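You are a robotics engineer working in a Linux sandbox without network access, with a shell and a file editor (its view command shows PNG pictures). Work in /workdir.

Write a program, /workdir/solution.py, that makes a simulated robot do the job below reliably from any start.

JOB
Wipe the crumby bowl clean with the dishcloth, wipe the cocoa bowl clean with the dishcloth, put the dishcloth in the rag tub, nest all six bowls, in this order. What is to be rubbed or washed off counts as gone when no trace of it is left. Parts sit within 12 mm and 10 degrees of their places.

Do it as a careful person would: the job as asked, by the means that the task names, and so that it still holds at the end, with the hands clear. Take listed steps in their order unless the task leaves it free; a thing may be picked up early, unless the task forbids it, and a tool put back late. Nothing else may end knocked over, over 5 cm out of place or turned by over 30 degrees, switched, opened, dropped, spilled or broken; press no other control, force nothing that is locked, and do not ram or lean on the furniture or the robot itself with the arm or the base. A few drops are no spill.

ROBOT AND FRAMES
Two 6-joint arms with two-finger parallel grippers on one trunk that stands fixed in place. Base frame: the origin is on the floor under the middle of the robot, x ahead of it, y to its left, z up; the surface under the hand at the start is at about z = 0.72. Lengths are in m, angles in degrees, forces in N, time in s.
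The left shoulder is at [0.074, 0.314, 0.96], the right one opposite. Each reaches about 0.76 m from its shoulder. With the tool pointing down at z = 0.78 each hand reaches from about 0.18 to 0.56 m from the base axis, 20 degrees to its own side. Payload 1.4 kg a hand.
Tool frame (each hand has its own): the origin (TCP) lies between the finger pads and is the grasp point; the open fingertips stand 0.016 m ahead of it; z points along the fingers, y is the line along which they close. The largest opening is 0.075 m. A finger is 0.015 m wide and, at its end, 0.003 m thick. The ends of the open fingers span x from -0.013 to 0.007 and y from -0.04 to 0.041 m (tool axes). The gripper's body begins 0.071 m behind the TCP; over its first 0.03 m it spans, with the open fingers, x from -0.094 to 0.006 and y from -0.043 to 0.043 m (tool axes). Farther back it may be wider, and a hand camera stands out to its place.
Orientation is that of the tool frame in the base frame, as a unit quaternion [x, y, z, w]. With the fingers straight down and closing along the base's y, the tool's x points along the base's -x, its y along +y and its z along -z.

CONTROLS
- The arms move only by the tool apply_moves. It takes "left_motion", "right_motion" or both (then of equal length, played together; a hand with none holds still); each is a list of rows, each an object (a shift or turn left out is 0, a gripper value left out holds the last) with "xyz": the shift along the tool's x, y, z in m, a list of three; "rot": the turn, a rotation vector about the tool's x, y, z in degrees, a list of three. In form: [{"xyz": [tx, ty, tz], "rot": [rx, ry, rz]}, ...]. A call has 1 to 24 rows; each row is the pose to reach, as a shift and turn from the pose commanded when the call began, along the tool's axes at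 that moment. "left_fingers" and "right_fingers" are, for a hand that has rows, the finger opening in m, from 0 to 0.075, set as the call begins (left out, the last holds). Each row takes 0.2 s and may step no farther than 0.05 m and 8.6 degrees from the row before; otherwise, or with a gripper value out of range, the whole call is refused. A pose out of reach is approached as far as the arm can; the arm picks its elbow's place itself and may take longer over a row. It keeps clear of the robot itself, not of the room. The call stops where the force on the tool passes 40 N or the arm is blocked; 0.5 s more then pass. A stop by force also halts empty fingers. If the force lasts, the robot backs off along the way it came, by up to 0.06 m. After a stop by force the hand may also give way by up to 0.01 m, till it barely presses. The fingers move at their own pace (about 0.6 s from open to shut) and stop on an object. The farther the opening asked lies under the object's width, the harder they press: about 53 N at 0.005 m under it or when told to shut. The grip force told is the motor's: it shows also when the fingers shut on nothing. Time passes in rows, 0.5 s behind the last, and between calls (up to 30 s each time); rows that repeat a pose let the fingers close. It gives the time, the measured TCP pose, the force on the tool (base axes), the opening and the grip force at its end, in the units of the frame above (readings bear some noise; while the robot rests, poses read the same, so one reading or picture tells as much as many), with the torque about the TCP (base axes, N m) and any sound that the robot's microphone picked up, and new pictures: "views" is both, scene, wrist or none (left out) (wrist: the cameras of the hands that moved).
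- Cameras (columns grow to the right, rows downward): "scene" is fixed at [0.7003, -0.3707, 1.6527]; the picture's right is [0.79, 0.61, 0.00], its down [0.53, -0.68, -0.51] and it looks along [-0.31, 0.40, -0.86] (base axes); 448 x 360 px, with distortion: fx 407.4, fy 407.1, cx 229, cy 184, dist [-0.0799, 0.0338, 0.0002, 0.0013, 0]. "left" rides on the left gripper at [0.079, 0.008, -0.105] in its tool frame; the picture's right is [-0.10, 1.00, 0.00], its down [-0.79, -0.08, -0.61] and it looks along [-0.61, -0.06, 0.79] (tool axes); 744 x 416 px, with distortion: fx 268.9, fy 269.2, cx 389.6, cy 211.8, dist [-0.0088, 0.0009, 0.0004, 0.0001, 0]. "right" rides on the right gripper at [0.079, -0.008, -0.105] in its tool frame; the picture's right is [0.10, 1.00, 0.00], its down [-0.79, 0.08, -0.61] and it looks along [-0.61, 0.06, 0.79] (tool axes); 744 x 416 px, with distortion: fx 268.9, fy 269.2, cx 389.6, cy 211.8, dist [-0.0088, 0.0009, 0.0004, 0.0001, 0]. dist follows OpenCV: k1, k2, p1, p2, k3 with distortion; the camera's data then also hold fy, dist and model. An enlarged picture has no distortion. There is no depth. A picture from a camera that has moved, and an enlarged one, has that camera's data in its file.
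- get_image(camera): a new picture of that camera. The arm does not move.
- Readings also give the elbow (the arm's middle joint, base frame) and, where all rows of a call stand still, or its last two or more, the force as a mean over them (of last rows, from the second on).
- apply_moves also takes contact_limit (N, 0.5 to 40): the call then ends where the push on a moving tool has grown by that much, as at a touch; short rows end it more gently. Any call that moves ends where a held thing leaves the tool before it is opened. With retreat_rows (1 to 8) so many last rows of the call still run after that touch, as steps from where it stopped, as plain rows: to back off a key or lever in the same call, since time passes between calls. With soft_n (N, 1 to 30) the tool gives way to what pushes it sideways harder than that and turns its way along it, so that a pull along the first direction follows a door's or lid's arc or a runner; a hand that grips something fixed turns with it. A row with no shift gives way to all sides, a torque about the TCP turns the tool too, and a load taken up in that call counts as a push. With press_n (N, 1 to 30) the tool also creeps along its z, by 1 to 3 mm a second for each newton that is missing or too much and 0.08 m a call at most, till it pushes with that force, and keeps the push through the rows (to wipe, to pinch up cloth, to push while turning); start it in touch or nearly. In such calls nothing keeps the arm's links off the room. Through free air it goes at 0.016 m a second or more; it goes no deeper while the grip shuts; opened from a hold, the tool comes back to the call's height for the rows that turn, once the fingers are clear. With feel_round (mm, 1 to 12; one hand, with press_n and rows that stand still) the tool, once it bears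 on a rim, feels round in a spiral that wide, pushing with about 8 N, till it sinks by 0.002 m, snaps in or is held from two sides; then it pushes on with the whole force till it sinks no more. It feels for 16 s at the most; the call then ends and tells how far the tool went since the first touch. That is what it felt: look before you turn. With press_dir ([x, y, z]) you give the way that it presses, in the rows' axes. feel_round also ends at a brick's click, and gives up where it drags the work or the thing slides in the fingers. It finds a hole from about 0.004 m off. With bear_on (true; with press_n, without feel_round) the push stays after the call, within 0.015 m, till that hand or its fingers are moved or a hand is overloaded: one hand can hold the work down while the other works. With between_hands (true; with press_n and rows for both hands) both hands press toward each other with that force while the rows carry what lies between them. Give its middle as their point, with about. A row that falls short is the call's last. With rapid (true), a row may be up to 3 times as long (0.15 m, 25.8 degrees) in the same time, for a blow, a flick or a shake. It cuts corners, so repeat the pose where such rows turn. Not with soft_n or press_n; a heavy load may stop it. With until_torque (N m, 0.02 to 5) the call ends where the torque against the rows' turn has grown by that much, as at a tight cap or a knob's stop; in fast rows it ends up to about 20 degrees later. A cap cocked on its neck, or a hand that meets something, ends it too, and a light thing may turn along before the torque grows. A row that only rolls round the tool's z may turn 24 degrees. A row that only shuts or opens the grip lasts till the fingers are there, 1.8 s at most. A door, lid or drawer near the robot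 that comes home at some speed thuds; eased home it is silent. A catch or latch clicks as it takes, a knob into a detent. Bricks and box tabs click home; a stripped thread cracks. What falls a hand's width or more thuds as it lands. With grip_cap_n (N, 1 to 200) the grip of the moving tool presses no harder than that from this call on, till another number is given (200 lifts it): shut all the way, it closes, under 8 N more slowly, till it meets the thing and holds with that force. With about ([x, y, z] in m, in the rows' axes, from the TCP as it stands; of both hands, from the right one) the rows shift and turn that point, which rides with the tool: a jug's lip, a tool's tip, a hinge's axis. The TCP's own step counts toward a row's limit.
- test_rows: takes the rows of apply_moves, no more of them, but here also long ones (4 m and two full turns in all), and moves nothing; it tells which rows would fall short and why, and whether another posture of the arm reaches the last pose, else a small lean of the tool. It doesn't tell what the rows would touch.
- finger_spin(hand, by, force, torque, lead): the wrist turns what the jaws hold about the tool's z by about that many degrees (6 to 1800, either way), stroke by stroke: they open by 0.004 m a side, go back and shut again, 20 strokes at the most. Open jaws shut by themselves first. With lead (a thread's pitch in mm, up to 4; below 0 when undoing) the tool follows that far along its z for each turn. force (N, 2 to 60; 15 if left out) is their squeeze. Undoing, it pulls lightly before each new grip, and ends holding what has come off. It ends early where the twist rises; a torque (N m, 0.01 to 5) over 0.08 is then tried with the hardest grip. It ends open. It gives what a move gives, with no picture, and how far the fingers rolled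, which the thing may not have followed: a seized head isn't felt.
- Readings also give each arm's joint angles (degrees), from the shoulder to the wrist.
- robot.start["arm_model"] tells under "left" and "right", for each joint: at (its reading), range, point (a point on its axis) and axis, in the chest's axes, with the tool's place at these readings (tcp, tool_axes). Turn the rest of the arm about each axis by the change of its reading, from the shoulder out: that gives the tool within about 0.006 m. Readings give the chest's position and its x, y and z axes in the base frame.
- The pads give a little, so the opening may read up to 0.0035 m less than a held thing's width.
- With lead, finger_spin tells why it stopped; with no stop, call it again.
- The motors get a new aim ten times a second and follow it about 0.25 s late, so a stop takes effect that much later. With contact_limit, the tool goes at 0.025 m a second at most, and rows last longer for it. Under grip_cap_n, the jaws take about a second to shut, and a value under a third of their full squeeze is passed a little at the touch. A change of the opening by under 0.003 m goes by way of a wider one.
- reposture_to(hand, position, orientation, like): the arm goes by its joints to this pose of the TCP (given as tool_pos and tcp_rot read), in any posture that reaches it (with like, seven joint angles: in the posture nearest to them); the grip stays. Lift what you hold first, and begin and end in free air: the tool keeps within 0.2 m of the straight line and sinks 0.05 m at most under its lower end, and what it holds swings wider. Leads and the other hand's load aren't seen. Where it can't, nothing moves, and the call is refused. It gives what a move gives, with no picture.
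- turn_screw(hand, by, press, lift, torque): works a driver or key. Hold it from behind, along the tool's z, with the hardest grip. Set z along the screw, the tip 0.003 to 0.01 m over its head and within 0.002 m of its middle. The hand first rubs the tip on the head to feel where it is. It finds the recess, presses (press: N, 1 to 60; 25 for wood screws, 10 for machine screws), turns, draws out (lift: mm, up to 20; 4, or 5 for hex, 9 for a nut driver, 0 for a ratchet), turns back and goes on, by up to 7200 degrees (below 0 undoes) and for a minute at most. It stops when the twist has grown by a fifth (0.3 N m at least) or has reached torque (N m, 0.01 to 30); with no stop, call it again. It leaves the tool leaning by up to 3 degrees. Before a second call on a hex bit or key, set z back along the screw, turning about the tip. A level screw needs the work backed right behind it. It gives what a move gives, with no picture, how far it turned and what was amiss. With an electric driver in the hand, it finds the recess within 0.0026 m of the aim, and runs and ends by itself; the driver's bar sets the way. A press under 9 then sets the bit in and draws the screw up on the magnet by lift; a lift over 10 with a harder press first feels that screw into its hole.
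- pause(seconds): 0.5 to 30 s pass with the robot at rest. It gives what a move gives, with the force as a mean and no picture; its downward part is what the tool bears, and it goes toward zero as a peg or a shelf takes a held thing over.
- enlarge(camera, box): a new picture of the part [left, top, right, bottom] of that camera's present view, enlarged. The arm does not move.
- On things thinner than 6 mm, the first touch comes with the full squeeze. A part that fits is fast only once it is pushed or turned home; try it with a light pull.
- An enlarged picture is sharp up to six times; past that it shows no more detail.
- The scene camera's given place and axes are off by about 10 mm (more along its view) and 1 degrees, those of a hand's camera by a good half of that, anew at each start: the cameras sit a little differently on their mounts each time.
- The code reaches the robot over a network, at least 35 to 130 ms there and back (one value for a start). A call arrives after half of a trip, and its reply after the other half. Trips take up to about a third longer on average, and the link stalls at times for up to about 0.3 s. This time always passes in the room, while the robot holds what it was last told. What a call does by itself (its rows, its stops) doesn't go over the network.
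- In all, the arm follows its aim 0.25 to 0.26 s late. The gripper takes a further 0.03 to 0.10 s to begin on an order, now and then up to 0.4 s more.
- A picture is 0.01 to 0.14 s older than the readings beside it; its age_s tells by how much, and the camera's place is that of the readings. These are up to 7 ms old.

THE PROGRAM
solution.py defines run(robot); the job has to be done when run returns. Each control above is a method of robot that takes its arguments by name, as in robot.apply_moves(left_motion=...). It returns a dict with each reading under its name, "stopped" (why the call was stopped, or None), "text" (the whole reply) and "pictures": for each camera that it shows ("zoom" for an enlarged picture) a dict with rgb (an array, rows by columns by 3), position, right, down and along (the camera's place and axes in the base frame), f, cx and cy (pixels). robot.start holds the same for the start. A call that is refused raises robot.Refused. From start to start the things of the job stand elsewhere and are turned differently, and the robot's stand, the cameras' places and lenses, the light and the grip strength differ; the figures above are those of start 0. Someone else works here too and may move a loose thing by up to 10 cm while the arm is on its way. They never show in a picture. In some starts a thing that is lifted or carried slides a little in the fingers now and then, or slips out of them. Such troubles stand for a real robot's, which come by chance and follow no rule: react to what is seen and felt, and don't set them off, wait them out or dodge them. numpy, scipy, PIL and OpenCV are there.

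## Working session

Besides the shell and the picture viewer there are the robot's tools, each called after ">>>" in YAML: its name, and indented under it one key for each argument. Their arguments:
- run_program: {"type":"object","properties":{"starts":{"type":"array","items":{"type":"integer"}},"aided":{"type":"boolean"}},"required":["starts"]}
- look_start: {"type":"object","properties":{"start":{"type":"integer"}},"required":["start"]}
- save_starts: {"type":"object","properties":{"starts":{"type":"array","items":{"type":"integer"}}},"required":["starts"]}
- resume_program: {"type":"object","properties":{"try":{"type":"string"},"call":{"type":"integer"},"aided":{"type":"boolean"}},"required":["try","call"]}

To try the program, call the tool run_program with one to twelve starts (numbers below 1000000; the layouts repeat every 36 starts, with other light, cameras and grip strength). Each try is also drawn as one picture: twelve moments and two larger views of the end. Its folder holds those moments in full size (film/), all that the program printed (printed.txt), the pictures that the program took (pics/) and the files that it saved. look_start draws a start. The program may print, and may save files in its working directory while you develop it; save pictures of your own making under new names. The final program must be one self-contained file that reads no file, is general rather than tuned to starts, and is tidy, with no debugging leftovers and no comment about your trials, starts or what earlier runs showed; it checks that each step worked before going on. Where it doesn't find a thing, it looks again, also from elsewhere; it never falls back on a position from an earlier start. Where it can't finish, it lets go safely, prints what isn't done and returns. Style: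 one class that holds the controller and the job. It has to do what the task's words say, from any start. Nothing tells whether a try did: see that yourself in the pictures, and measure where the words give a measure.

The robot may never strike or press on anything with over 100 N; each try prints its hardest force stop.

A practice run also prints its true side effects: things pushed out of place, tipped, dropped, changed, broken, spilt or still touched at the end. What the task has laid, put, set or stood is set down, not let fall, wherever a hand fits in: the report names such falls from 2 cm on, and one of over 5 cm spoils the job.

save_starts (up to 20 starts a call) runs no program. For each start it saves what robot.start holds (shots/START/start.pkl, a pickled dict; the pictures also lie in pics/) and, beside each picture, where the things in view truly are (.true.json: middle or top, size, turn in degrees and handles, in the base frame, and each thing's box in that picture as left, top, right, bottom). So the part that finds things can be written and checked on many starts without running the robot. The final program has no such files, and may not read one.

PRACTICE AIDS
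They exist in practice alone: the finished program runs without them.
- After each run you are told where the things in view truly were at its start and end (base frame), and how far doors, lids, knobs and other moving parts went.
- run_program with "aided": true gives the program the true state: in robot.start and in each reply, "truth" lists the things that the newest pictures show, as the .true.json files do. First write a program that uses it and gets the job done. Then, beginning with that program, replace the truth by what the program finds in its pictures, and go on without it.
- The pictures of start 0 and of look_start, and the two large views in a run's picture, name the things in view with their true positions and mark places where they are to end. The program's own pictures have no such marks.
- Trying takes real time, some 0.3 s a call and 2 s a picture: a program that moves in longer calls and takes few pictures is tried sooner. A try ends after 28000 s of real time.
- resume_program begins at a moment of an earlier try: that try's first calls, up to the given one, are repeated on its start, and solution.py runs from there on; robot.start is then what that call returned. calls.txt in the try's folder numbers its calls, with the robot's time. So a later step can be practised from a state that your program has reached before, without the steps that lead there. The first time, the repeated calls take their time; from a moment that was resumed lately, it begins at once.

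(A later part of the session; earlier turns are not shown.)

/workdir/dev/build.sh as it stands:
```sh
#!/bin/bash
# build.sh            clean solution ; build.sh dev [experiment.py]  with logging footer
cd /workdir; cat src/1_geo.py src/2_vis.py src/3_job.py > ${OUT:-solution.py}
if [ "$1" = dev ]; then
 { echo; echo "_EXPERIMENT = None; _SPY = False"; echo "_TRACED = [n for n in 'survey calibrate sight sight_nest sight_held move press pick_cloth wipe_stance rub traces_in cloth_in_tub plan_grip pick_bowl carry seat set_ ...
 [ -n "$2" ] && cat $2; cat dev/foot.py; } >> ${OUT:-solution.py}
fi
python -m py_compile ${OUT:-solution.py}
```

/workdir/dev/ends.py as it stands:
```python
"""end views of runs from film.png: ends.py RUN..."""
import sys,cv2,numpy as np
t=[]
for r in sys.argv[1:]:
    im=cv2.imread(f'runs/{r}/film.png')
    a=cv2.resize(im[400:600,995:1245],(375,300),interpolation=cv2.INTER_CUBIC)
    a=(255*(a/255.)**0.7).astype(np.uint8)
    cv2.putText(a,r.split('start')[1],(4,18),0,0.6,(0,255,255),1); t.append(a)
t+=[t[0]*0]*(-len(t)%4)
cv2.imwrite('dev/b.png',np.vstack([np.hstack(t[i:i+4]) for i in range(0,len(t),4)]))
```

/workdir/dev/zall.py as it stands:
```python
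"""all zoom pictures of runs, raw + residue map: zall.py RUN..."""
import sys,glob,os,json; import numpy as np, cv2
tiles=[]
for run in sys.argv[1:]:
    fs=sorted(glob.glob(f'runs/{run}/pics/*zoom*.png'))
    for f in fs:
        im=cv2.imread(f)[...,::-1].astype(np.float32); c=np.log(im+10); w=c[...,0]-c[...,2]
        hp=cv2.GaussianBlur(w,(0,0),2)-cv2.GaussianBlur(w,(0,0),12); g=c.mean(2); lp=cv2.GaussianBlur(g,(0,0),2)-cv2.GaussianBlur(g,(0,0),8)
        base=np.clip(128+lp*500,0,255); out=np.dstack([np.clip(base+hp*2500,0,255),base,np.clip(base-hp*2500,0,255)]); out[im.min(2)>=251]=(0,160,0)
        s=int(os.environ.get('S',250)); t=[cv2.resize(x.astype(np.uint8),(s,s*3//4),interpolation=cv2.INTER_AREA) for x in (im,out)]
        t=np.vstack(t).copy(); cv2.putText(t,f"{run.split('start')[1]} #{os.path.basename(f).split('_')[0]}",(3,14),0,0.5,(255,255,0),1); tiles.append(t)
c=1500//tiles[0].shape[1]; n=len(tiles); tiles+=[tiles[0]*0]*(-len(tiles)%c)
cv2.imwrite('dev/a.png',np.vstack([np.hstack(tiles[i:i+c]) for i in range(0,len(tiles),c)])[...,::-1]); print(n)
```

View /workdir/dev/a.png

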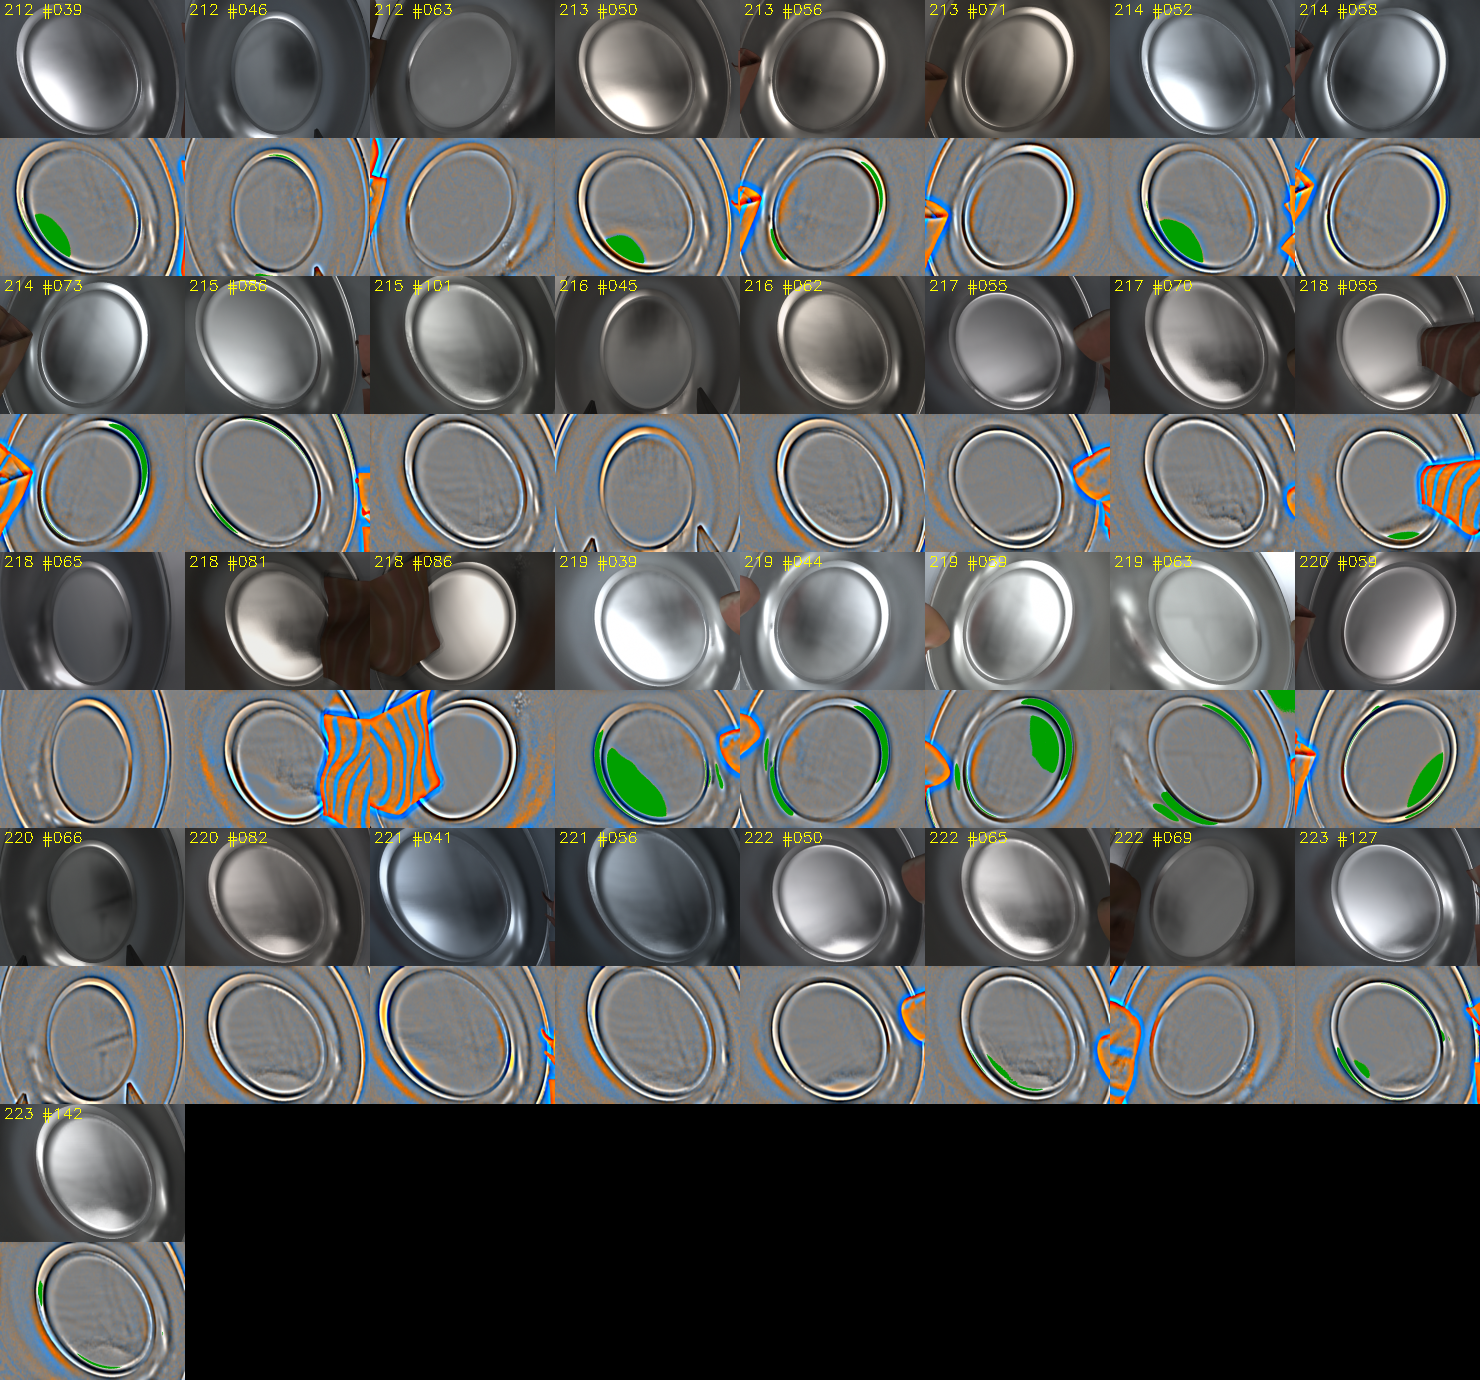

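View /workdir/dev/b.png

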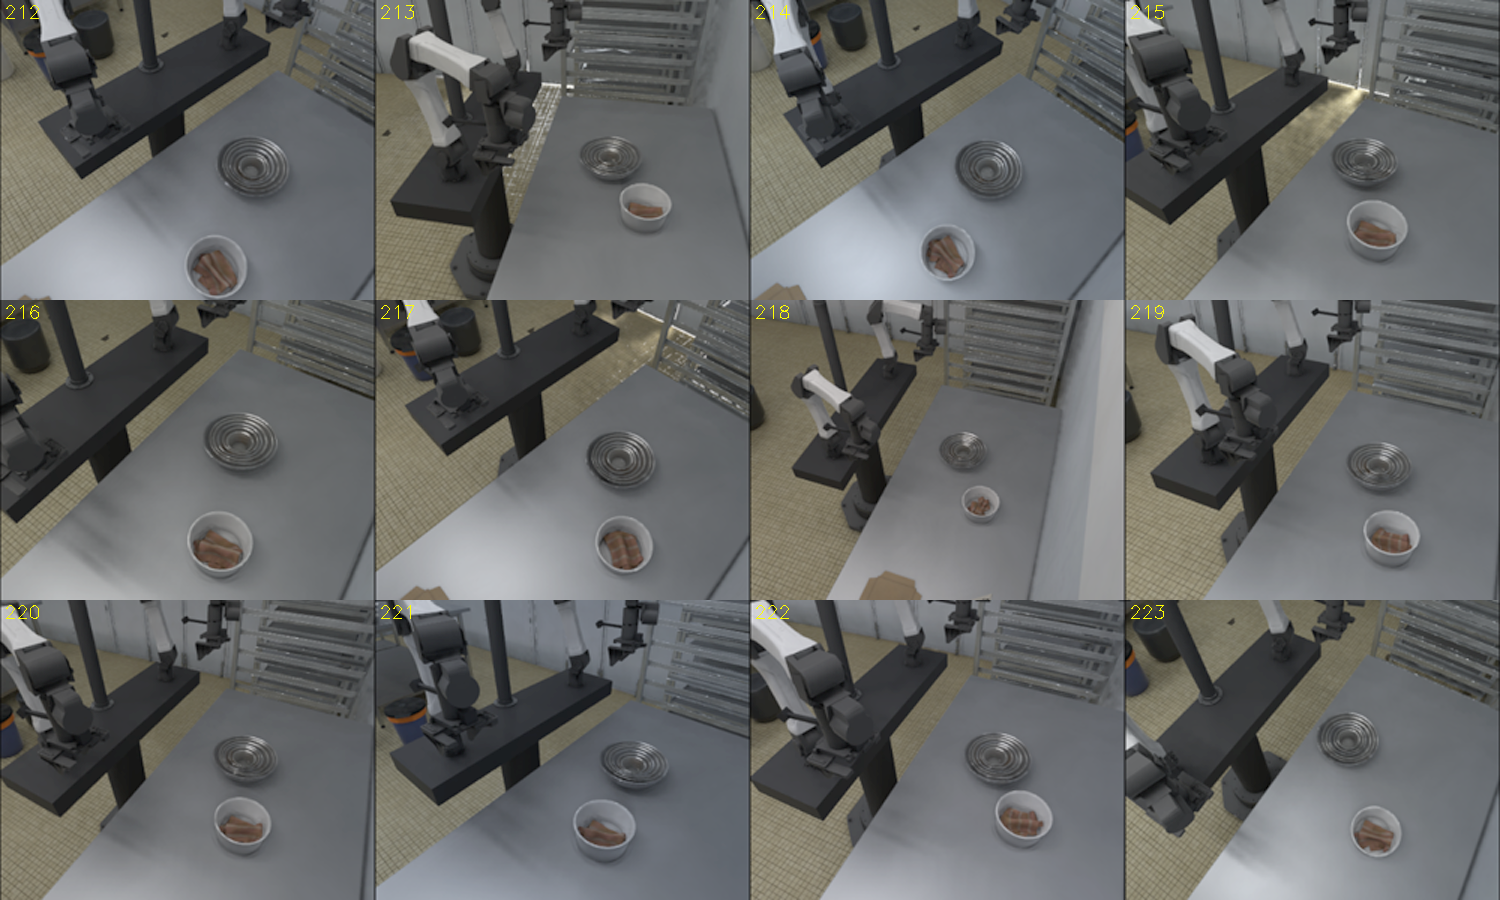

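>>> run_program:
  starts: [224,225,226,227,228,229,230,231,232,233,234,235]
  aided: false

```text
start 224: the program ran to its end; ended at 373 s after 283 calls; force stops 0; side effects: none; picture: runs/028_start224/film.png
truly, at the start (base frame, m): dishcloth middle [0.415, -0.298, 0.725]; crumby bowl middle [0.563, 0.09, 0.75], turned -90.0 degrees; cocoa bowl middle [0.416, -0.116, 0.747], turned -90.0 degrees; rag tub top [0.705, -0.187, 0.724], turned -86.0 degrees; prep bowl middle [0.466, 0.294, 0.745], turned -94.0 degrees; prep bowl middle [0.794, 0.249, 0.743], turned 47.0 degrees; prep bowl middle [0.466, 0.464, 0.74], turned 18.0 degrees; prep bowl middle [0.391, 0.064, 0.738], turned -84.0 degrees
truly, at the end (base frame, m): dishcloth middle [0.71, -0.188, 0.738]; crumby bowl middle [0.483, 0.109, 0.75], turned -72.0 degrees; cocoa bowl middle [0.487, 0.109, 0.749], turned -94.0 degrees; rag tub top [0.705, -0.187, 0.724], turned -86.0 degrees; prep bowl middle [0.489, 0.107, 0.749], turned -77.0 degrees; prep bowl middle [0.486, 0.109, 0.749], turned 58.0 degrees; prep bowl middle [0.486, 0.111, 0.749], turned -24.0 degrees; prep bowl middle [0.485, 0.109, 0.749], turned -85.0 degrees
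truly, parts that move: pastry box lid flap turns from 90 (shut) to 0 (open) degrees: 0 at the start, 0 to 0 on the way, 0 at the end; pastry box left lid wing turns from 90 (shut) to 0 (open) degrees: 0 at the start, 0 to 0 on the way, 0 at the end; pastry box lid turns from 90 (shut) to 0 (open) degrees: 0 at the start, 0 to 0 on the way, 0 at the end; pastry box right lid wing turns from 90 (shut) to 0 (open) degrees: 0 at the start, 0 to 0 on the way, 0 at the end
All steps are done.

start 225: the program ran to its end; ended at 368 s after 252 calls; force stops 0; side effects: none; picture: runs/028_start225/film.png
truly, at the start (base frame, m): dishcloth middle [0.415, -0.398, 0.725]; crumby bowl middle [0.563, -0.01, 0.75], turned -90.0 degrees; cocoa bowl middle [0.429, -0.219, 0.747], turned -91.0 degrees; rag tub top [0.71, -0.314, 0.724], turned -85.0 degrees; prep bowl middle [0.419, 0.203, 0.745], turned -100.0 degrees; prep bowl middle [0.652, 0.218, 0.743], turned 5.0 degrees; prep bowl middle [0.478, 0.397, 0.74], turned 115.0 degrees; prep bowl middle [0.372, 0.021, 0.738], turned -85.0 degrees; rag tub middle [0.71, -0.314, 0.758], turned -85.0 degrees
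truly, at the end (base frame, m): dishcloth middle [0.719, -0.317, 0.737]; crumby bowl middle [0.563, -0.009, 0.75], turned -89.0 degrees; cocoa bowl middle [0.565, -0.006, 0.749], turned -93.0 degrees; rag tub top [0.71, -0.314, 0.724], turned -85.0 degrees; prep bowl middle [0.565, -0.01, 0.749], turned -162.0 degrees; prep bowl middle [0.56, -0.009, 0.749], turned 3.0 degrees; prep bowl middle [0.557, -0.012, 0.749], turned 54.0 degrees; prep bowl middle [0.558, -0.007, 0.749], turned -88.0 degrees
truly, parts that move: pastry box lid flap turns from 90 (shut) to 0 (open) degrees: 0 at the start, 0 to 0 on the way, 0 at the end; pastry box lid turns from 90 (shut) to 0 (open) degrees: 0 at the start, 0 to 0 on the way, 0 at the end; pastry box left lid wing turns from 90 (shut) to 0 (open) degrees: 0 at the start, 0 to 0 on the way, 0 at the end; pastry box right lid wing turns from 90 (shut) to 0 (open) degrees: 0 at the start, 0 to 0 on the way, 0 at the end
All steps are done.

start 226: the program ran to its end; ended at 238 s after 189 calls; force stops 0; side effects: none; picture: runs/028_start226/film.png
truly, at the start (base frame, m): dishcloth middle [0.265, -0.348, 0.725]; crumby bowl middle [0.413, 0.04, 0.75], turned -90.0 degrees; cocoa bowl middle [0.275, -0.171, 0.747], turned -91.0 degrees; rag tub top [0.488, -0.174, 0.724], turned -92.0 degrees; prep bowl middle [0.245, 0.251, 0.745], turned -91.0 degrees; prep bowl middle [0.539, 0.369, 0.743], turned -71.0 degrees; prep bowl middle [0.277, 0.472, 0.74], turned -134.0 degrees; prep bowl middle [0.207, 0.041, 0.738], turned -85.0 degrees; rag tub middle [0.488, -0.174, 0.758], turned -92.0 degrees
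truly, at the end (base frame, m): dishcloth middle [0.486, -0.172, 0.736]; crumby bowl middle [0.413, 0.043, 0.75], turned -90.0 degrees; cocoa bowl middle [0.41, 0.043, 0.749], turned -151.0 degrees; rag tub top [0.488, -0.174, 0.724], turned -92.0 degrees; prep bowl middle [0.41, 0.04, 0.749], turned -76.0 degrees; prep bowl middle [0.414, 0.04, 0.749], turned -79.0 degrees; prep bowl middle [0.416, 0.044, 0.749], turned 155.0 degrees; prep bowl middle [0.413, 0.046, 0.749], turned 5.0 degrees; rag tub middle [0.488, -0.174, 0.758], turned -92.0 degrees; pastry box lid flap middle [0.37, -0.641, 0.721], turned to 0.0 degrees (shut 90.0, open 0.0)
truly, parts that move: pastry box lid flap turns from 90 (shut) to 0 (open) degrees: 0 at the start, 0 to 0 on the way, 0 at the end; pastry box lid turns from 90 (shut) to 0 (open) degrees: 0 at the start, 0 to 0 on the way, 0 at the end; pastry box left lid wing turns from 90 (shut) to 0 (open) degrees: 0 at the start, 0 to 0 on the way, 0 at the end; pastry box right lid wing turns from 90 (shut) to 0 (open) degrees: 0 at the start, 0 to 0 on the way, 0 at the end
All steps are done.

start 227: the program ran to its end; ended at 286 s after 216 calls; force stops 0; side effects: none; picture: runs/028_start227/film.png
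truly, at the start (base frame, m): dishcloth middle [0.315, -0.398, 0.725]; crumby bowl middle [0.463, -0.01, 0.75], turned -90.0 degrees; cocoa bowl middle [0.327, -0.219, 0.747], turned -92.0 degrees; rag tub top [0.569, -0.31, 0.724], turned -84.0 degrees; prep bowl middle [0.316, 0.186, 0.745], turned -94.0 degrees; prep bowl middle [0.549, 0.194, 0.743], turned -173.0 degrees; prep bowl middle [0.329, 0.375, 0.74], turned -50.0 degrees; prep bowl middle [0.288, -0.02, 0.738], turned -89.0 degrees; rag tub middle [0.569, -0.31, 0.758], turned -84.0 degrees; empty tray trolley middle [0.5, 0.82, 0.937], turned 0.0 degrees
truly, at the end (base frame, m): dishcloth middle [0.563, -0.306, 0.736]; crumby bowl middle [0.475, -0.017, 0.75], turned -81.0 degrees; cocoa bowl middle [0.47, -0.016, 0.749], turned -91.0 degrees; rag tub top [0.569, -0.31, 0.724], turned -84.0 degrees; prep bowl middle [0.471, -0.013, 0.749], turned -32.0 degrees; prep bowl middle [0.467, -0.016, 0.749], turned -171.0 degrees; prep bowl middle [0.471, -0.019, 0.749], turned -130.0 degrees; prep bowl middle [0.473, -0.015, 0.749], turned -105.0 degrees; rag tub middle [0.569, -0.31, 0.758], turned -84.0 degrees
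truly, parts that move: pastry box lid flap turns from 90 (shut) to 0 (open) degrees: 0 at the start, 0 to 0 on the way, 0 at the end; pastry box left lid wing turns from 90 (shut) to 0 (open) degrees: 0 at the start, 0 to 0 on the way, 0 at the end; pastry box lid turns from 90 (shut) to 0 (open) degrees: 0 at the start, 0 to 0 on the way, 0 at the end; pastry box right lid wing turns from 90 (shut) to 0 (open) degrees: 0 at the start, 0 to 0 on the way, 0 at the end
All steps are done.

start 228: the program ran to its end; ended at 310 s after 229 calls; force stops 0; side effects: none; picture: runs/028_start228/film.png
truly, at the start (base frame, m): dishcloth middle [0.315, -0.298, 0.725]; crumby bowl middle [0.463, 0.09, 0.75], turned -90.0 degrees; cocoa bowl middle [0.324, -0.126, 0.747], turned -93.0 degrees; rag tub top [0.578, -0.209, 0.724], turned -112.0 degrees; prep bowl middle [0.392, 0.293, 0.745], turned -84.0 degrees; prep bowl middle [0.673, 0.264, 0.743], turned 13.0 degrees; prep bowl middle [0.383, 0.479, 0.74], turned 60.0 degrees; prep bowl middle [0.27, 0.068, 0.738], turned -103.0 degrees; rag tub middle [0.578, -0.209, 0.758], turned -112.0 degrees
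truly, at the end (base frame, m): dishcloth middle [0.577, -0.204, 0.735]; crumby bowl middle [0.474, 0.055, 0.75], turned -80.0 degrees; cocoa bowl middle [0.477, 0.058, 0.749], turned -123.0 degrees; rag tub top [0.578, -0.209, 0.724], turned -112.0 degrees; prep bowl middle [0.474, 0.054, 0.749], turned -80.0 degrees; prep bowl middle [0.473, 0.051, 0.749], turned 12.0 degrees; prep bowl middle [0.475, 0.055, 0.749], turned 64.0 degrees; prep bowl middle [0.473, 0.052, 0.749], turned -86.0 degrees; pastry box lid flap middle [0.42, -0.591, 0.721], turned to 0.0 degrees (shut 90.0, open 0.0); pastry box left lid wing middle [0.329, -0.684, 0.721], turned to 0.0 degrees (shut 90.0, open 0.0)
truly, parts that move: pastry box lid flap turns from 90 (shut) to 0 (open) degrees: 0 at the start, 0 to 0 on the way, 0 at the end; pastry box left lid wing turns from 90 (shut) to 0 (open) degrees: 0 at the start, 0 to 0 on the way, 0 at the end; pastry box lid turns from 90 (shut) to 0 (open) degrees: 0 at the start, 0 to 0 on the way, 0 at the end; pastry box right lid wing turns from 90 (shut) to 0 (open) degrees: 0 at the start, 0 to 0 on the way, 0 at the end
All steps are done.

start 229: the program ran to its end; ended at 343 s after 246 calls; force stops 0; side effects: none; picture: runs/028_start229/film.png
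truly, at the start (base frame, m): dishcloth middle [0.415, -0.398, 0.725]; crumby bowl middle [0.563, -0.01, 0.75], turned -90.0 degrees; cocoa bowl middle [0.429, -0.235, 0.747], turned -90.0 degrees; rag tub top [0.677, -0.32, 0.724], turned -65.0 degrees; prep bowl middle [0.42, 0.18, 0.745], turned -90.0 degrees; prep bowl middle [0.68, 0.344, 0.743], turned -82.0 degrees; prep bowl middle [0.453, 0.354, 0.74], turned 35.0 degrees; prep bowl middle [0.371, -0.051, 0.738], turned -94.0 degrees
truly, at the end (base frame, m): dishcloth middle [0.674, -0.316, 0.737]; crumby bowl middle [0.569, -0.015, 0.75], turned -73.0 degrees; cocoa bowl middle [0.567, -0.013, 0.749], turned -74.0 degrees; rag tub top [0.677, -0.32, 0.724], turned -65.0 degrees; prep bowl middle [0.571, -0.015, 0.749], turned -89.0 degrees; prep bowl middle [0.571, -0.016, 0.749], turned -97.0 degrees; prep bowl middle [0.572, -0.018, 0.749], turned -11.0 degrees; prep bowl middle [0.574, -0.014, 0.749], turned -100.0 degrees
truly, parts that move: pastry box left lid wing turns from 90 (shut) to 0 (open) degrees: 0 at the start, 0 to 0 on the way, 0 at the end; pastry box lid flap turns from 90 (shut) to 0 (open) degrees: 0 at the start, 0 to 0 on the way, 0 at the end; pastry box lid turns from 90 (shut) to 0 (open) degrees: 0 at the start, 0 to 0 on the way, 0 at the end; pastry box right lid wing turns from 90 (shut) to 0 (open) degrees: 0 at the start, 0 to 0 on the way, 0 at the end
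All steps are done.

start 230: the program ran to its end; ended at 309 s after 225 calls; force stops 0; side effects: none; picture: runs/028_start230/film.png
truly, at the start (base frame, m): dishcloth middle [0.315, -0.348, 0.725]; crumby bowl middle [0.463, 0.04, 0.75], turned -90.0 degrees; cocoa bowl middle [0.323, -0.174, 0.747], turned -92.0 degrees; rag tub top [0.543, -0.196, 0.724], turned -116.0 degrees; prep bowl middle [0.348, 0.246, 0.745], turned -96.0 degrees; prep bowl middle [0.637, 0.266, 0.743], turned 172.0 degrees; prep bowl middle [0.449, 0.426, 0.74], turned -24.0 degrees; prep bowl middle [0.278, 0.031, 0.738], turned -71.0 degrees; rag tub middle [0.543, -0.196, 0.758], turned -116.0 degrees
truly, at the end (base frame, m): dishcloth middle [0.545, -0.197, 0.737]; crumby bowl middle [0.485, 0.044, 0.75], turned -88.0 degrees; cocoa bowl middle [0.484, 0.045, 0.749], turned -49.0 degrees; rag tub top [0.543, -0.196, 0.724], turned -116.0 degrees; prep bowl middle [0.486, 0.042, 0.749], turned -88.0 degrees; prep bowl middle [0.482, 0.044, 0.749], turned 144.0 degrees; prep bowl middle [0.482, 0.049, 0.749], turned -60.0 degrees; prep bowl middle [0.482, 0.049, 0.749], turned -52.0 degrees; pastry box lid flap middle [0.42, -0.641, 0.721], turned to 0.0 degrees (shut 90.0, open 0.0); rag tub middle [0.543, -0.196, 0.758], turned -116.0 degrees
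truly, parts that move: pastry box lid flap turns from 90 (shut) to 0 (open) degrees: 0 at the start, 0 to 0 on the way, 0 at the end; pastry box left lid wing turns from 90 (shut) to 0 (open) degrees: 0 at the start, 0 to 0 on the way, 0 at the end; pastry box lid turns from 90 (shut) to 0 (open) degrees: 0 at the start, 0 to 0 on the way, 0 at the end; pastry box right lid wing turns from 90 (shut) to 0 (open) degrees: 0 at the start, 0 to 0 on the way, 0 at the end
All steps are done.

start 231: the program ran to its end; ended at 271 s after 211 calls; force stops 0; side effects: none; picture: runs/028_start231/film.png
truly, at the start (base frame, m): dishcloth middle [0.265, -0.298, 0.725]; crumby bowl middle [0.413, 0.09, 0.75], turned -90.0 degrees; cocoa bowl middle [0.264, -0.125, 0.747], turned -93.0 degrees; rag tub top [0.513, -0.143, 0.724], turned -67.0 degrees; prep bowl middle [0.316, 0.339, 0.745], turned -90.0 degrees; prep bowl middle [0.511, 0.351, 0.743], turned 100.0 degrees; prep bowl middle [0.305, 0.496, 0.74], turned -177.0 degrees; prep bowl middle [0.228, 0.092, 0.738], turned -75.0 degrees; rag tub middle [0.513, -0.143, 0.758], turned -67.0 degrees; empty tray trolley middle [0.45, 0.92, 0.937], turned 0.0 degrees
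truly, at the end (base frame, m): dishcloth middle [0.512, -0.143, 0.735]; crumby bowl middle [0.45, 0.085, 0.75], turned -81.0 degrees; cocoa bowl middle [0.453, 0.087, 0.749], turned -156.0 degrees; rag tub top [0.513, -0.143, 0.724], turned -67.0 degrees; prep bowl middle [0.453, 0.087, 0.749], turned -151.0 degrees; prep bowl middle [0.449, 0.086, 0.749], turned 102.0 degrees; prep bowl middle [0.451, 0.091, 0.749], turned 127.0 degrees; prep bowl middle [0.452, 0.088, 0.749], turned 26.0 degrees; pastry box lid flap middle [0.37, -0.591, 0.721], turned to 0.0 degrees (shut 90.0, open 0.0); pastry box left lid wing middle [0.279, -0.684, 0.721], turned to 0.0 degrees (shut 90.0, open 0.0); rag tub middle [0.513, -0.143, 0.758], turned -67.0 degrees; pastry box lid middle [0.37, -0.686, 0.721], turned to 0.0 degrees (shut 90.0, open 0.0)
truly, parts that move: pastry box lid flap turns from 90 (shut) to 0 (open) degrees: 0 at the start, 0 to 0 on the way, 0 at the end; pastry box lid turns from 90 (shut) to 0 (open) degrees: 0 at the start, 0 to 0 on the way, 0 at the end; pastry box right lid wing turns from 90 (shut) to 0 (open) degrees: 0 at the start, 0 to 0 on the way, 0 at the end; pastry box left lid wing turns from 90 (shut) to 0 (open) degrees: 0 at the start, 0 to 0 on the way, 0 at the end
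All steps are done.

start 232: the program ran to its end; ended at 286 s after 210 calls; force stops 0; side effects: none; picture: runs/028_start232/film.png
truly, at the start (base frame, m): dishcloth middle [0.315, -0.348, 0.725]; crumby bowl middle [0.463, 0.04, 0.75], turned -90.0 degrees; cocoa bowl middle [0.329, -0.173, 0.747], turned -89.0 degrees; rag tub top [0.567, -0.241, 0.724], turned -82.0 degrees; prep bowl middle [0.338, 0.242, 0.745], turned -94.0 degrees; prep bowl middle [0.614, 0.302, 0.743], turned 117.0 degrees; prep bowl middle [0.301, 0.428, 0.74], turned 99.0 degrees; prep bowl middle [0.28, 0.057, 0.738], turned -68.0 degrees; rag tub middle [0.567, -0.241, 0.758], turned -82.0 degrees
truly, at the end (base frame, m): dishcloth middle [0.567, -0.239, 0.735]; crumby bowl middle [0.473, 0.032, 0.75], turned -85.0 degrees; cocoa bowl middle [0.475, 0.036, 0.749], turned -88.0 degrees; rag tub top [0.567, -0.241, 0.724], turned -82.0 degrees; prep bowl middle [0.475, 0.034, 0.749], turned -77.0 degrees; prep bowl middle [0.475, 0.033, 0.749], turned 119.0 degrees; prep bowl middle [0.475, 0.035, 0.749], turned 28.0 degrees; prep bowl middle [0.473, 0.032, 0.749], turned -46.0 degrees; pastry box lid flap middle [0.42, -0.641, 0.721], turned to 0.0 degrees (shut 90.0, open 0.0); rag tub middle [0.567, -0.241, 0.758], turned -82.0 degrees
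truly, parts that move: pastry box lid flap turns from 90 (shut) to 0 (open) degrees: 0 at the start, 0 to 0 on the way, 0 at the end; pastry box left lid wing turns from 90 (shut) to 0 (open) degrees: 0 at the start, 0 to 0 on the way, 0 at the end; pastry box lid turns from 90 (shut) to 0 (open) degrees: 0 at the start, 0 to 0 on the way, 0 at the end; pastry box right lid wing turns from 90 (shut) to 0 (open) degrees: 0 at the start, 0 to 0 on the way, 0 at the end
All steps are done.

start 233: the program ran to its end; ended at 297 s after 225 calls; force stops 0; side effects: none; picture: runs/028_start233/film.png
truly, at the start (base frame, m): dishcloth middle [0.265, -0.448, 0.725]; crumby bowl middle [0.413, -0.06, 0.75], turned -90.0 degrees; cocoa bowl middle [0.282, -0.26, 0.747], turned -90.0 degrees; rag tub top [0.493, -0.35, 0.724], turned -115.0 degrees; prep bowl middle [0.269, 0.149, 0.745], turned -93.0 degrees; prep bowl middle [0.549, 0.166, 0.743], turned -78.0 degrees; prep bowl middle [0.344, 0.335, 0.74], turned 71.0 degrees; prep bowl middle [0.23, -0.071, 0.738], turned -113.0 degrees; rag tub middle [0.493, -0.35, 0.758], turned -115.0 degrees; empty tray trolley middle [0.45, 0.77, 0.937], turned 0.0 degrees
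truly, at the end (base frame, m): dishcloth middle [0.493, -0.348, 0.735]; crumby bowl middle [0.463, -0.059, 0.75], turned -90.0 degrees; cocoa bowl middle [0.465, -0.057, 0.749], turned -109.0 degrees; rag tub top [0.493, -0.35, 0.724], turned -115.0 degrees; prep bowl middle [0.459, -0.059, 0.749], turned -110.0 degrees; prep bowl middle [0.462, -0.063, 0.749], turned -115.0 degrees; prep bowl middle [0.466, -0.064, 0.749], turned 23.0 degrees; prep bowl middle [0.464, -0.059, 0.749], turned -157.0 degrees; rag tub middle [0.493, -0.35, 0.758], turned -115.0 degrees
truly, parts that move: pastry box lid flap turns from 90 (shut) to 0 (open) degrees: 0 at the start, 0 to 0 on the way, 0 at the end; pastry box left lid wing turns from 90 (shut) to 0 (open) degrees: 0 at the start, 0 to 0 on the way, 0 at the end; pastry box lid turns from 90 (shut) to 0 (open) degrees: 0 at the start, 0 to 0 on the way, 0 at the end; pastry box right lid wing turns from 90 (shut) to 0 (open) degrees: 0 at the start, 0 to 0 on the way, 0 at the end
All steps are done.

start 234: the program ran to its end; ended at 323 s after 232 calls; force stops 0; side effects: none; picture: runs/028_start234/film.png
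truly, at the start (base frame, m): dishcloth middle [0.365, -0.348, 0.725]; crumby bowl middle [0.513, 0.04, 0.75], turned -90.0 degrees; cocoa bowl middle [0.376, -0.181, 0.747], turned -92.0 degrees; rag tub top [0.633, -0.264, 0.724], turned -51.0 degrees; prep bowl middle [0.368, 0.252, 0.745], turned -88.0 degrees; prep bowl middle [0.74, 0.214, 0.743], turned 147.0 degrees; prep bowl middle [0.559, 0.406, 0.74], turned -162.0 degrees; prep bowl middle [0.322, 0.025, 0.738], turned -104.0 degrees; empty tray trolley middle [0.55, 0.87, 0.937], turned 0.0 degrees; rag tub middle [0.633, -0.264, 0.758], turned -51.0 degrees
truly, at the end (base frame, m): dishcloth middle [0.632, -0.261, 0.737]; crumby bowl middle [0.52, 0.028, 0.75], turned -62.0 degrees; cocoa bowl middle [0.521, 0.028, 0.749], turned -92.0 degrees; rag tub top [0.633, -0.264, 0.724], turned -51.0 degrees; prep bowl middle [0.523, 0.026, 0.749], turned -91.0 degrees; prep bowl middle [0.519, 0.024, 0.749], turned 143.0 degrees; prep bowl middle [0.523, 0.024, 0.749], turned 178.0 degrees; prep bowl middle [0.523, 0.029, 0.749], turned -127.0 degrees
truly, parts that move: pastry box lid flap turns from 90 (shut) to 0 (open) degrees: 0 at the start, 0 to 0 on the way, 0 at the end; pastry box left lid wing turns from 90 (shut) to 0 (open) degrees: 0 at the start, 0 to 0 on the way, 0 at the end; pastry box lid turns from 90 (shut) to 0 (open) degrees: 0 at the start, 0 to 0 on the way, 0 at the end; pastry box right lid wing turns from 90 (shut) to 0 (open) degrees: 0 at the start, 0 to 0 on the way, 0 at the end
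All steps are done.

start 235: the program ran to its end; ended at 329 s after 236 calls; force stops 0; side effects: none; picture: runs/028_start235/film.png
truly, at the start (base frame, m): dishcloth middle [0.315, -0.398, 0.725]; crumby bowl middle [0.463, -0.01, 0.75], turned -90.0 degrees; cocoa bowl middle [0.332, -0.21, 0.747], turned -90.0 degrees; rag tub top [0.588, -0.331, 0.724], turned -128.0 degrees; prep bowl middle [0.306, 0.199, 0.745], turned -91.0 degrees; prep bowl middle [0.574, 0.288, 0.743], turned 162.0 degrees; prep bowl middle [0.307, 0.371, 0.74], turned -10.0 degrees; prep bowl middle [0.289, -0.031, 0.738], turned -80.0 degrees; rag tub middle [0.588, -0.331, 0.758], turned -128.0 degrees
truly, at the end (base frame, m): dishcloth middle [0.589, -0.331, 0.737]; crumby bowl middle [0.506, 0.009, 0.75], turned -90.0 degrees; cocoa bowl middle [0.506, 0.012, 0.749], turned -91.0 degrees; rag tub top [0.588, -0.331, 0.724], turned -128.0 degrees; prep bowl middle [0.502, 0.01, 0.749], turned -120.0 degrees; prep bowl middle [0.502, 0.006, 0.749], turned 154.0 degrees; prep bowl middle [0.506, 0.008, 0.749], turned -91.0 degrees; prep bowl middle [0.502, 0.011, 0.749], turned -51.0 degrees
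truly, parts that move: pastry box lid flap turns from 90 (shut) to 0 (open) degrees: 0 at the start, 0 to 0 on the way, 0 at the end; pastry box left lid wing turns from 90 (shut) to 0 (open) degrees: 0 at the start, 0 to 0 on the way, 0 at the end; pastry box lid turns from 90 (shut) to 0 (open) degrees: 0 at the start, 0 to 0 on the way, 0 at the end; pastry box right lid wing turns from 90 (shut) to 0 (open) degrees: 0 at the start, 0 to 0 on the way, 0 at the end
All steps are done.
```

```bash
cd /workdir; S=185 OMP_NUM_THREADS=1 python dev/zall.py $(ls runs | grep ^028_) | tail -5; python dev/ends.py $(ls runs | grep ^028_); cat dev/foot.py; ls runs/027_start218/pics | head -8
```

```text
35


# ======== dev footer
import pickle as _pk, time as _tm, traceback as _tb
_dbg = open('dbg.txt', 'w', buffering=1)
def _fmt(v):
    if isinstance(v, SimpleNamespace):
        if hasattr(v, 'score') and hasattr(v, 'centre'): return f"fit{np.round(v.centre*1000,1).tolist()} tilt{np.round(np.degrees(v.tilt),1).tolist()} s{v.score:.2f} v{v.seen:.2f}"
        if hasattr(v, 'area'): return f"cloth{np.round(v.centre[:2],3)} a{v.area:.4f} w{v.whole:.2f}"
        return 'view'
    if isinstance(v, np.ndarray): return str(np.round(v, 3).tolist()) if v.size <= 6 else f'arr{len(v)}'
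    if isinstance(v, dict): return '{' + '; '.join(f'{k[:6]}:{_fmt(x)}' for k, x in v.items()) + '}'
    if isinstance(v, (tuple, list)): return '(' + ', '.join(_fmt(x) for x in v[:6]) + ')'
    if isinstance(v, (float, np.floating)): return f'{v:.3f}'
    return str(v)[:40]
class _Rec:
    def __init__(s, robot):
        s._r = robot; s.start = robot.start; s.Refused = robot.Refused; s.n = 0; s.truth = {}; s.t = 0
        s.f = open('log.pkl', 'wb') if getattr(robot, 'replay', False) is not True else None
        s._put('start', {}, robot.start)
    def _put(s, name, k, r):
        for t in r.get('truth') or []:
            if 'centre' in t and (('bowl' in t['name']) or 'tub' in t['name'] or 'cloth' in t['name']):
                key = CLOTH if 'cloth' in t['name'] else min(VESSELS, key=lambda n: abs(2 * RADIUS[n] - t['size'][0]))
                s.truth[key] = t
        s.t = r.get('time', s.t)
        if s.f:
            r = dict(r); r['pictures'] = {c: dict(p, rgb=None) for c, p in (r.get('pictures') or {}).items()}
            _pk.dump((name, k, r), s.f); s.f.flush()
    def __getattr__(s, name):
        def call(**k):
            r = getattr(s._r, name)(**k); s.n += 1; s._put(name, k, r)
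            odd = r.get('stopped') or [f'{a}: {b}' for a, b in r.items() if 'out of reach' in a]
            if odd: print(s.n, '!!', str(odd)[:230], file=_dbg)
            for a, b in r.items():
                if 'sound' in a or 'heard' in a: print(s.n, 'SOUND', a, b, file=_dbg)
            return r
        return call
def _trace(name):
    f = getattr(BowlJob, name)
    def g(self, *a, **k):
        rb = self.robot; n0 = rb.n
        r = f(self, *a, **k); extra = ''
        if _SPY and name in ('let_go', 'set_down'): rb.get_image(camera='scene')
        nm = next((x for x in a if isinstance(x, str) and x in RADIUS), None)
        if name == 'sight' and r is not None and nm in rb.truth:
            extra = f"err{np.round((r.centre - rb.truth[nm]['centre'] - UP * (HEIGHT[nm] / 2 - BEAD)) * 1000, 1).tolist()}"
        if name in ('read_nest', 'nudge', 'sits_in_nest', 'set_down', 'let_go') and CRUMBY in rb.truth:
            c = np.array(rb.truth[CRUMBY]['centre'])
            extra = f'TRUE {c[:2].tolist()} ' + ' '.join(f"{np.round((np.array(rb.truth[b]['centre']) - c) * 1000).astype(int).tolist()}t{rb.truth[b]['tilt']}" for b in BOWLS[1:] if b in rb.truth and apart(rb.truth[b]['centre'], c) < .06)
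        shown = _fmt(r)
        if name in ('sits_in_nest', 'read_nest'): shown += ' ' + ' '.join(f"{np.round(x[:2] * 1000).astype(int).tolist()}" for n, x in self.nest.items() if n != CRUMBY)
        if name in ('sight_nest', 'seat_pose') and (r is not None) and CRUMBY in rb.truth:
            ft = r if name == 'sight_nest' else a[1]; shown = _fmt(ft); extra = f"err{np.round((ft.centre - rb.truth[CRUMBY]['centre'] - UP * (HEIGHT[CRUMBY] / 2 - BEAD)) * 1000, 1).tolist()}"
        if name == 'sight_held': extra = f"p{np.round(self.load.grasp[:3] * 1000, 1).tolist()} a{np.round(np.degrees(self.load.grasp[3:]), 1).tolist()} w{self.opening(a[0])} F{self.reading[a[0] + '_grip_force']}"
        if name == 'move': shown = f"{r} err{np.round((self.pose(a[0])[0] - a[1][-1][0]) * 1000, 1).tolist()} z{self.pose(a[0])[0][2]} w{self.opening(a[0])}"; a = a[:1]
        if name == 'press': shown = f"{r} {self.pose(a[0])[0].tolist()} F{self.reading[a[0] + '_force']} w{self.opening(a[0])}"; a = a[:2]
        if name == 'survey': extra = ' '.join(f"{n[:3]}{np.round((p - rb.truth[n]['centre'])[:2] * 1000).astype(int).tolist() if n in rb.truth else np.round(p[:2], 3).tolist()}" for n, p in self.place.items())
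        if name in ('sight', 'sight_nest'): extra += ' E' + ' '.join(f'{e[0] * 1000:.0f},{np.degrees(e[1]):.1f},{np.degrees(e[2]):.1f}' for e in [a[0].error])
        if name == 'secure' and r: return r
        if name == 'calibrate': extra = _fmt(self.mount[a[0]] * 1000)
        print(f"{n0}-{rb.n} t{rb.t:.0f} {name}", *[_fmt(x) for x in a if isinstance(x, (str, float, int))], '->', shown, extra, file=_dbg)
        return r
    setattr(BowlJob, name, g)
for _n in _TRACED: _trace(_n)
def run(robot):
    try: (_EXPERIMENT or BowlJob.run)(BowlJob(_Rec(robot)))
    except Exception: _tb.print_exc(file=_dbg); raise
    print('cpu', round(_tm.process_time()), file=_dbg)
000_left.json
000_left.png
000_right.json
000_right.png
000_scene.json
000_scene.png
003_right.json
003_right.png
```

View /workdir/dev/a.png

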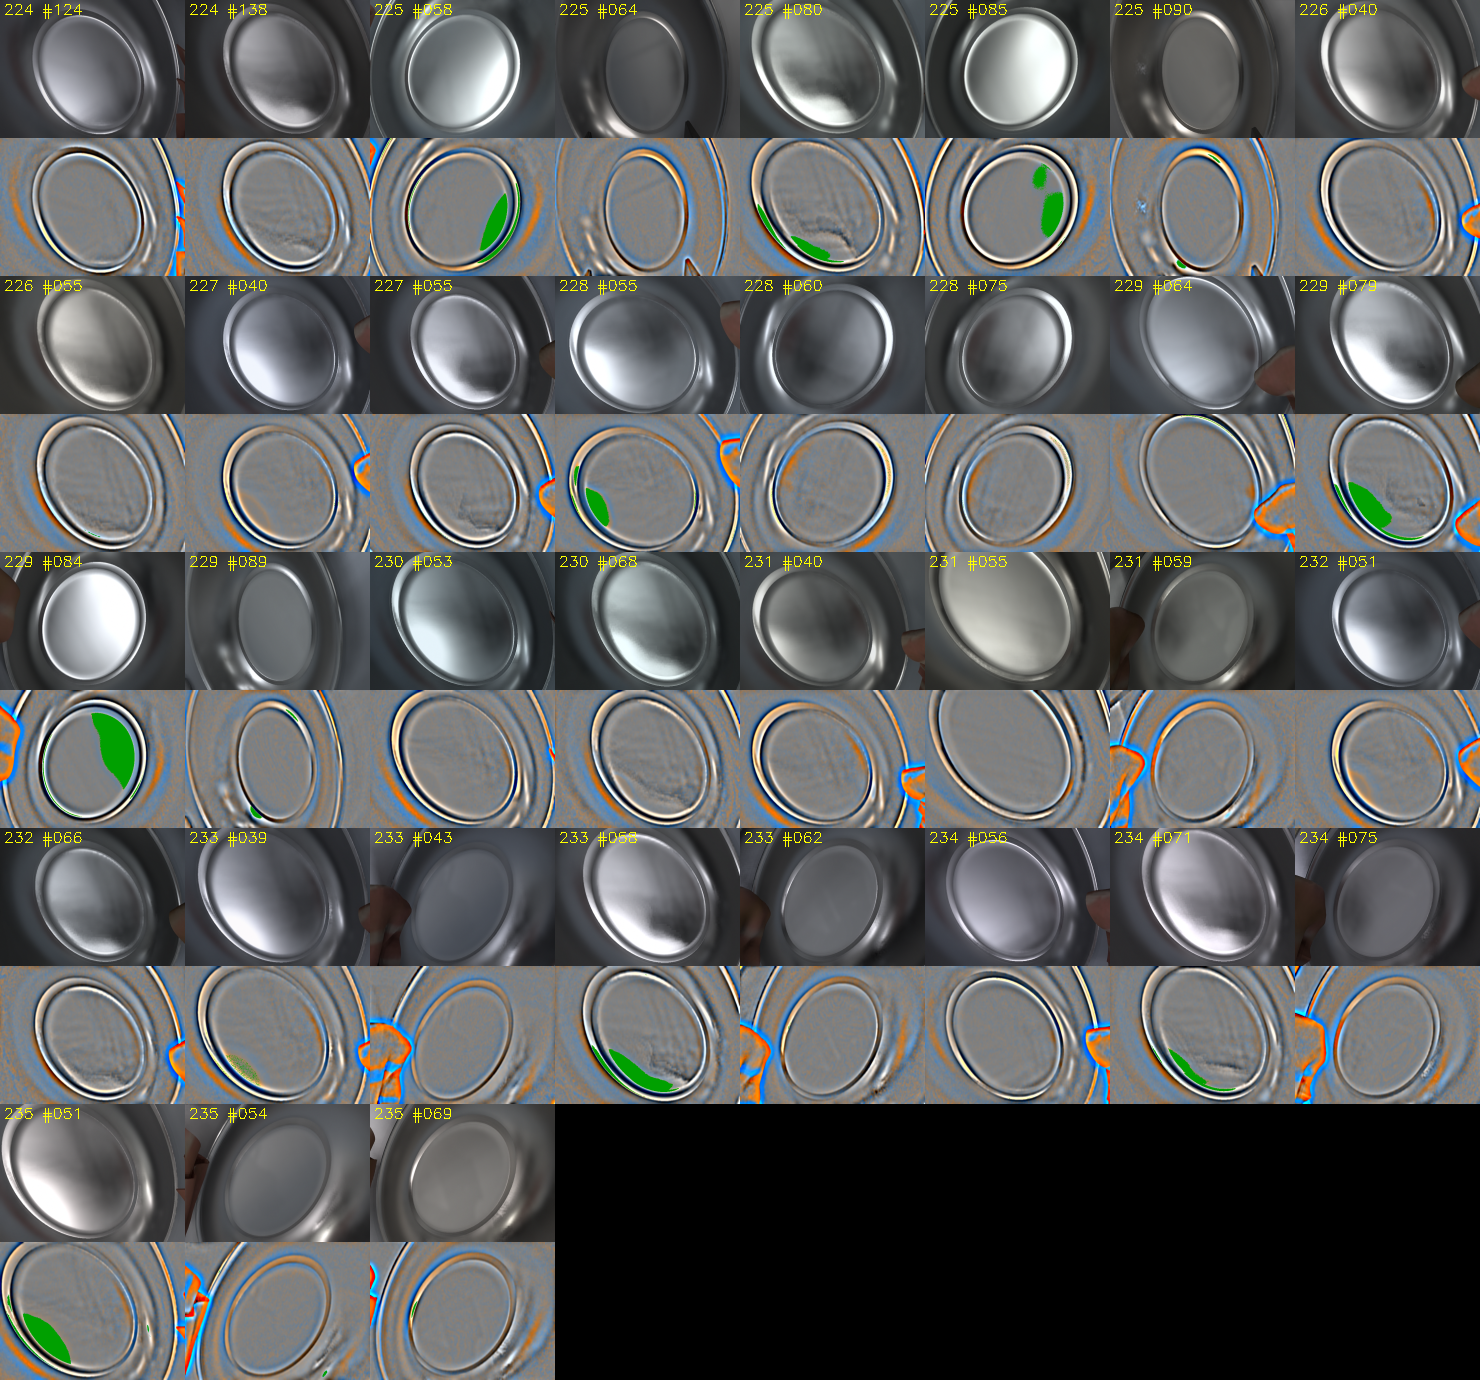

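View /workdir/dev/b.png

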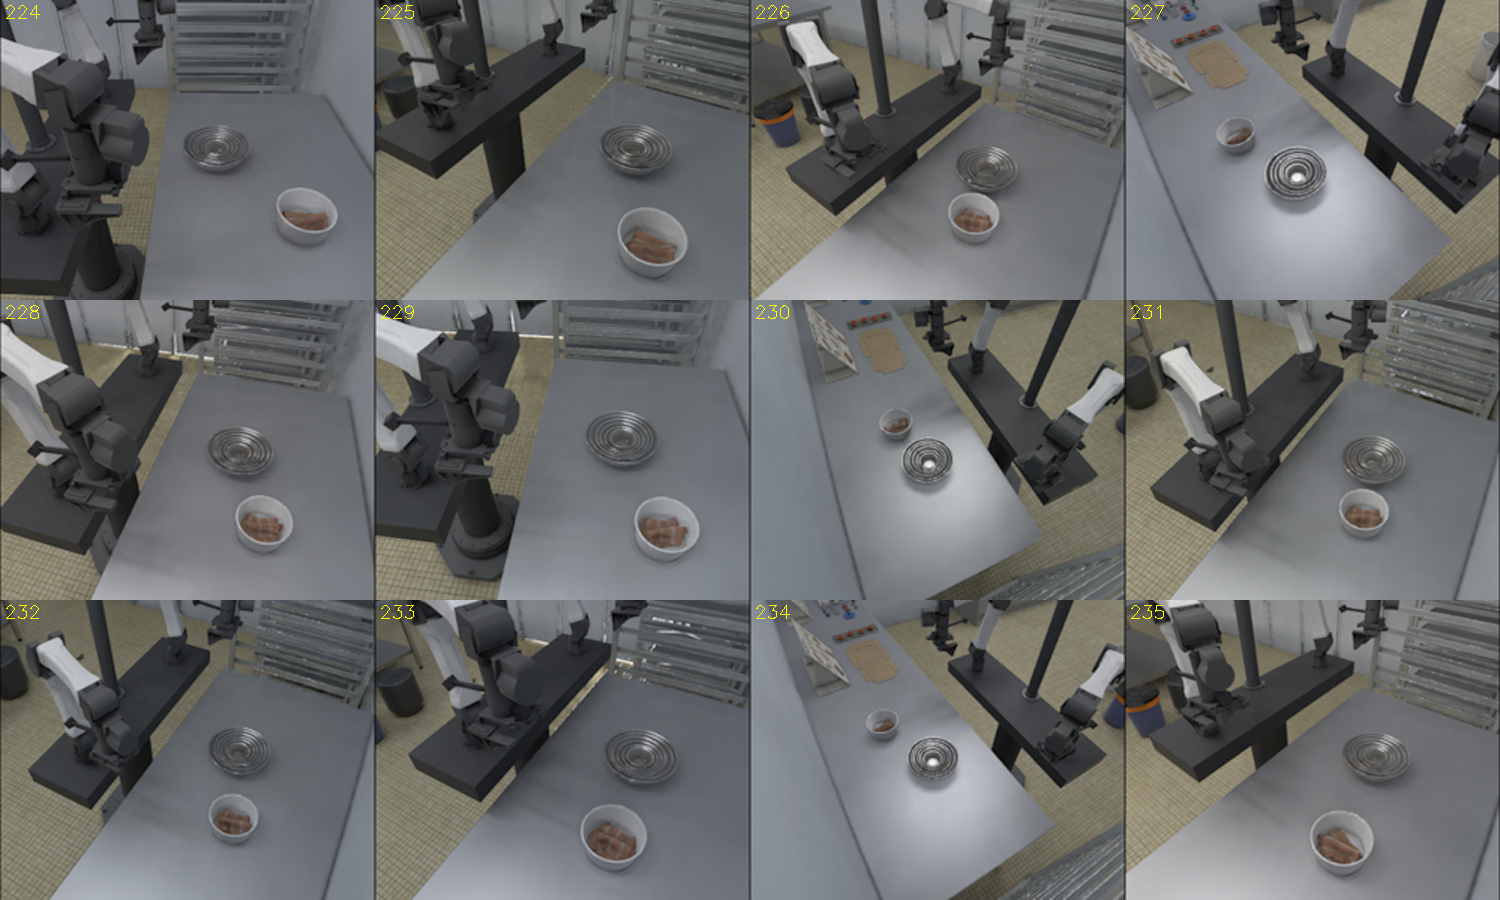

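```bash
cd /workdir && dev/build.sh dev
```

```text
(no output)
```

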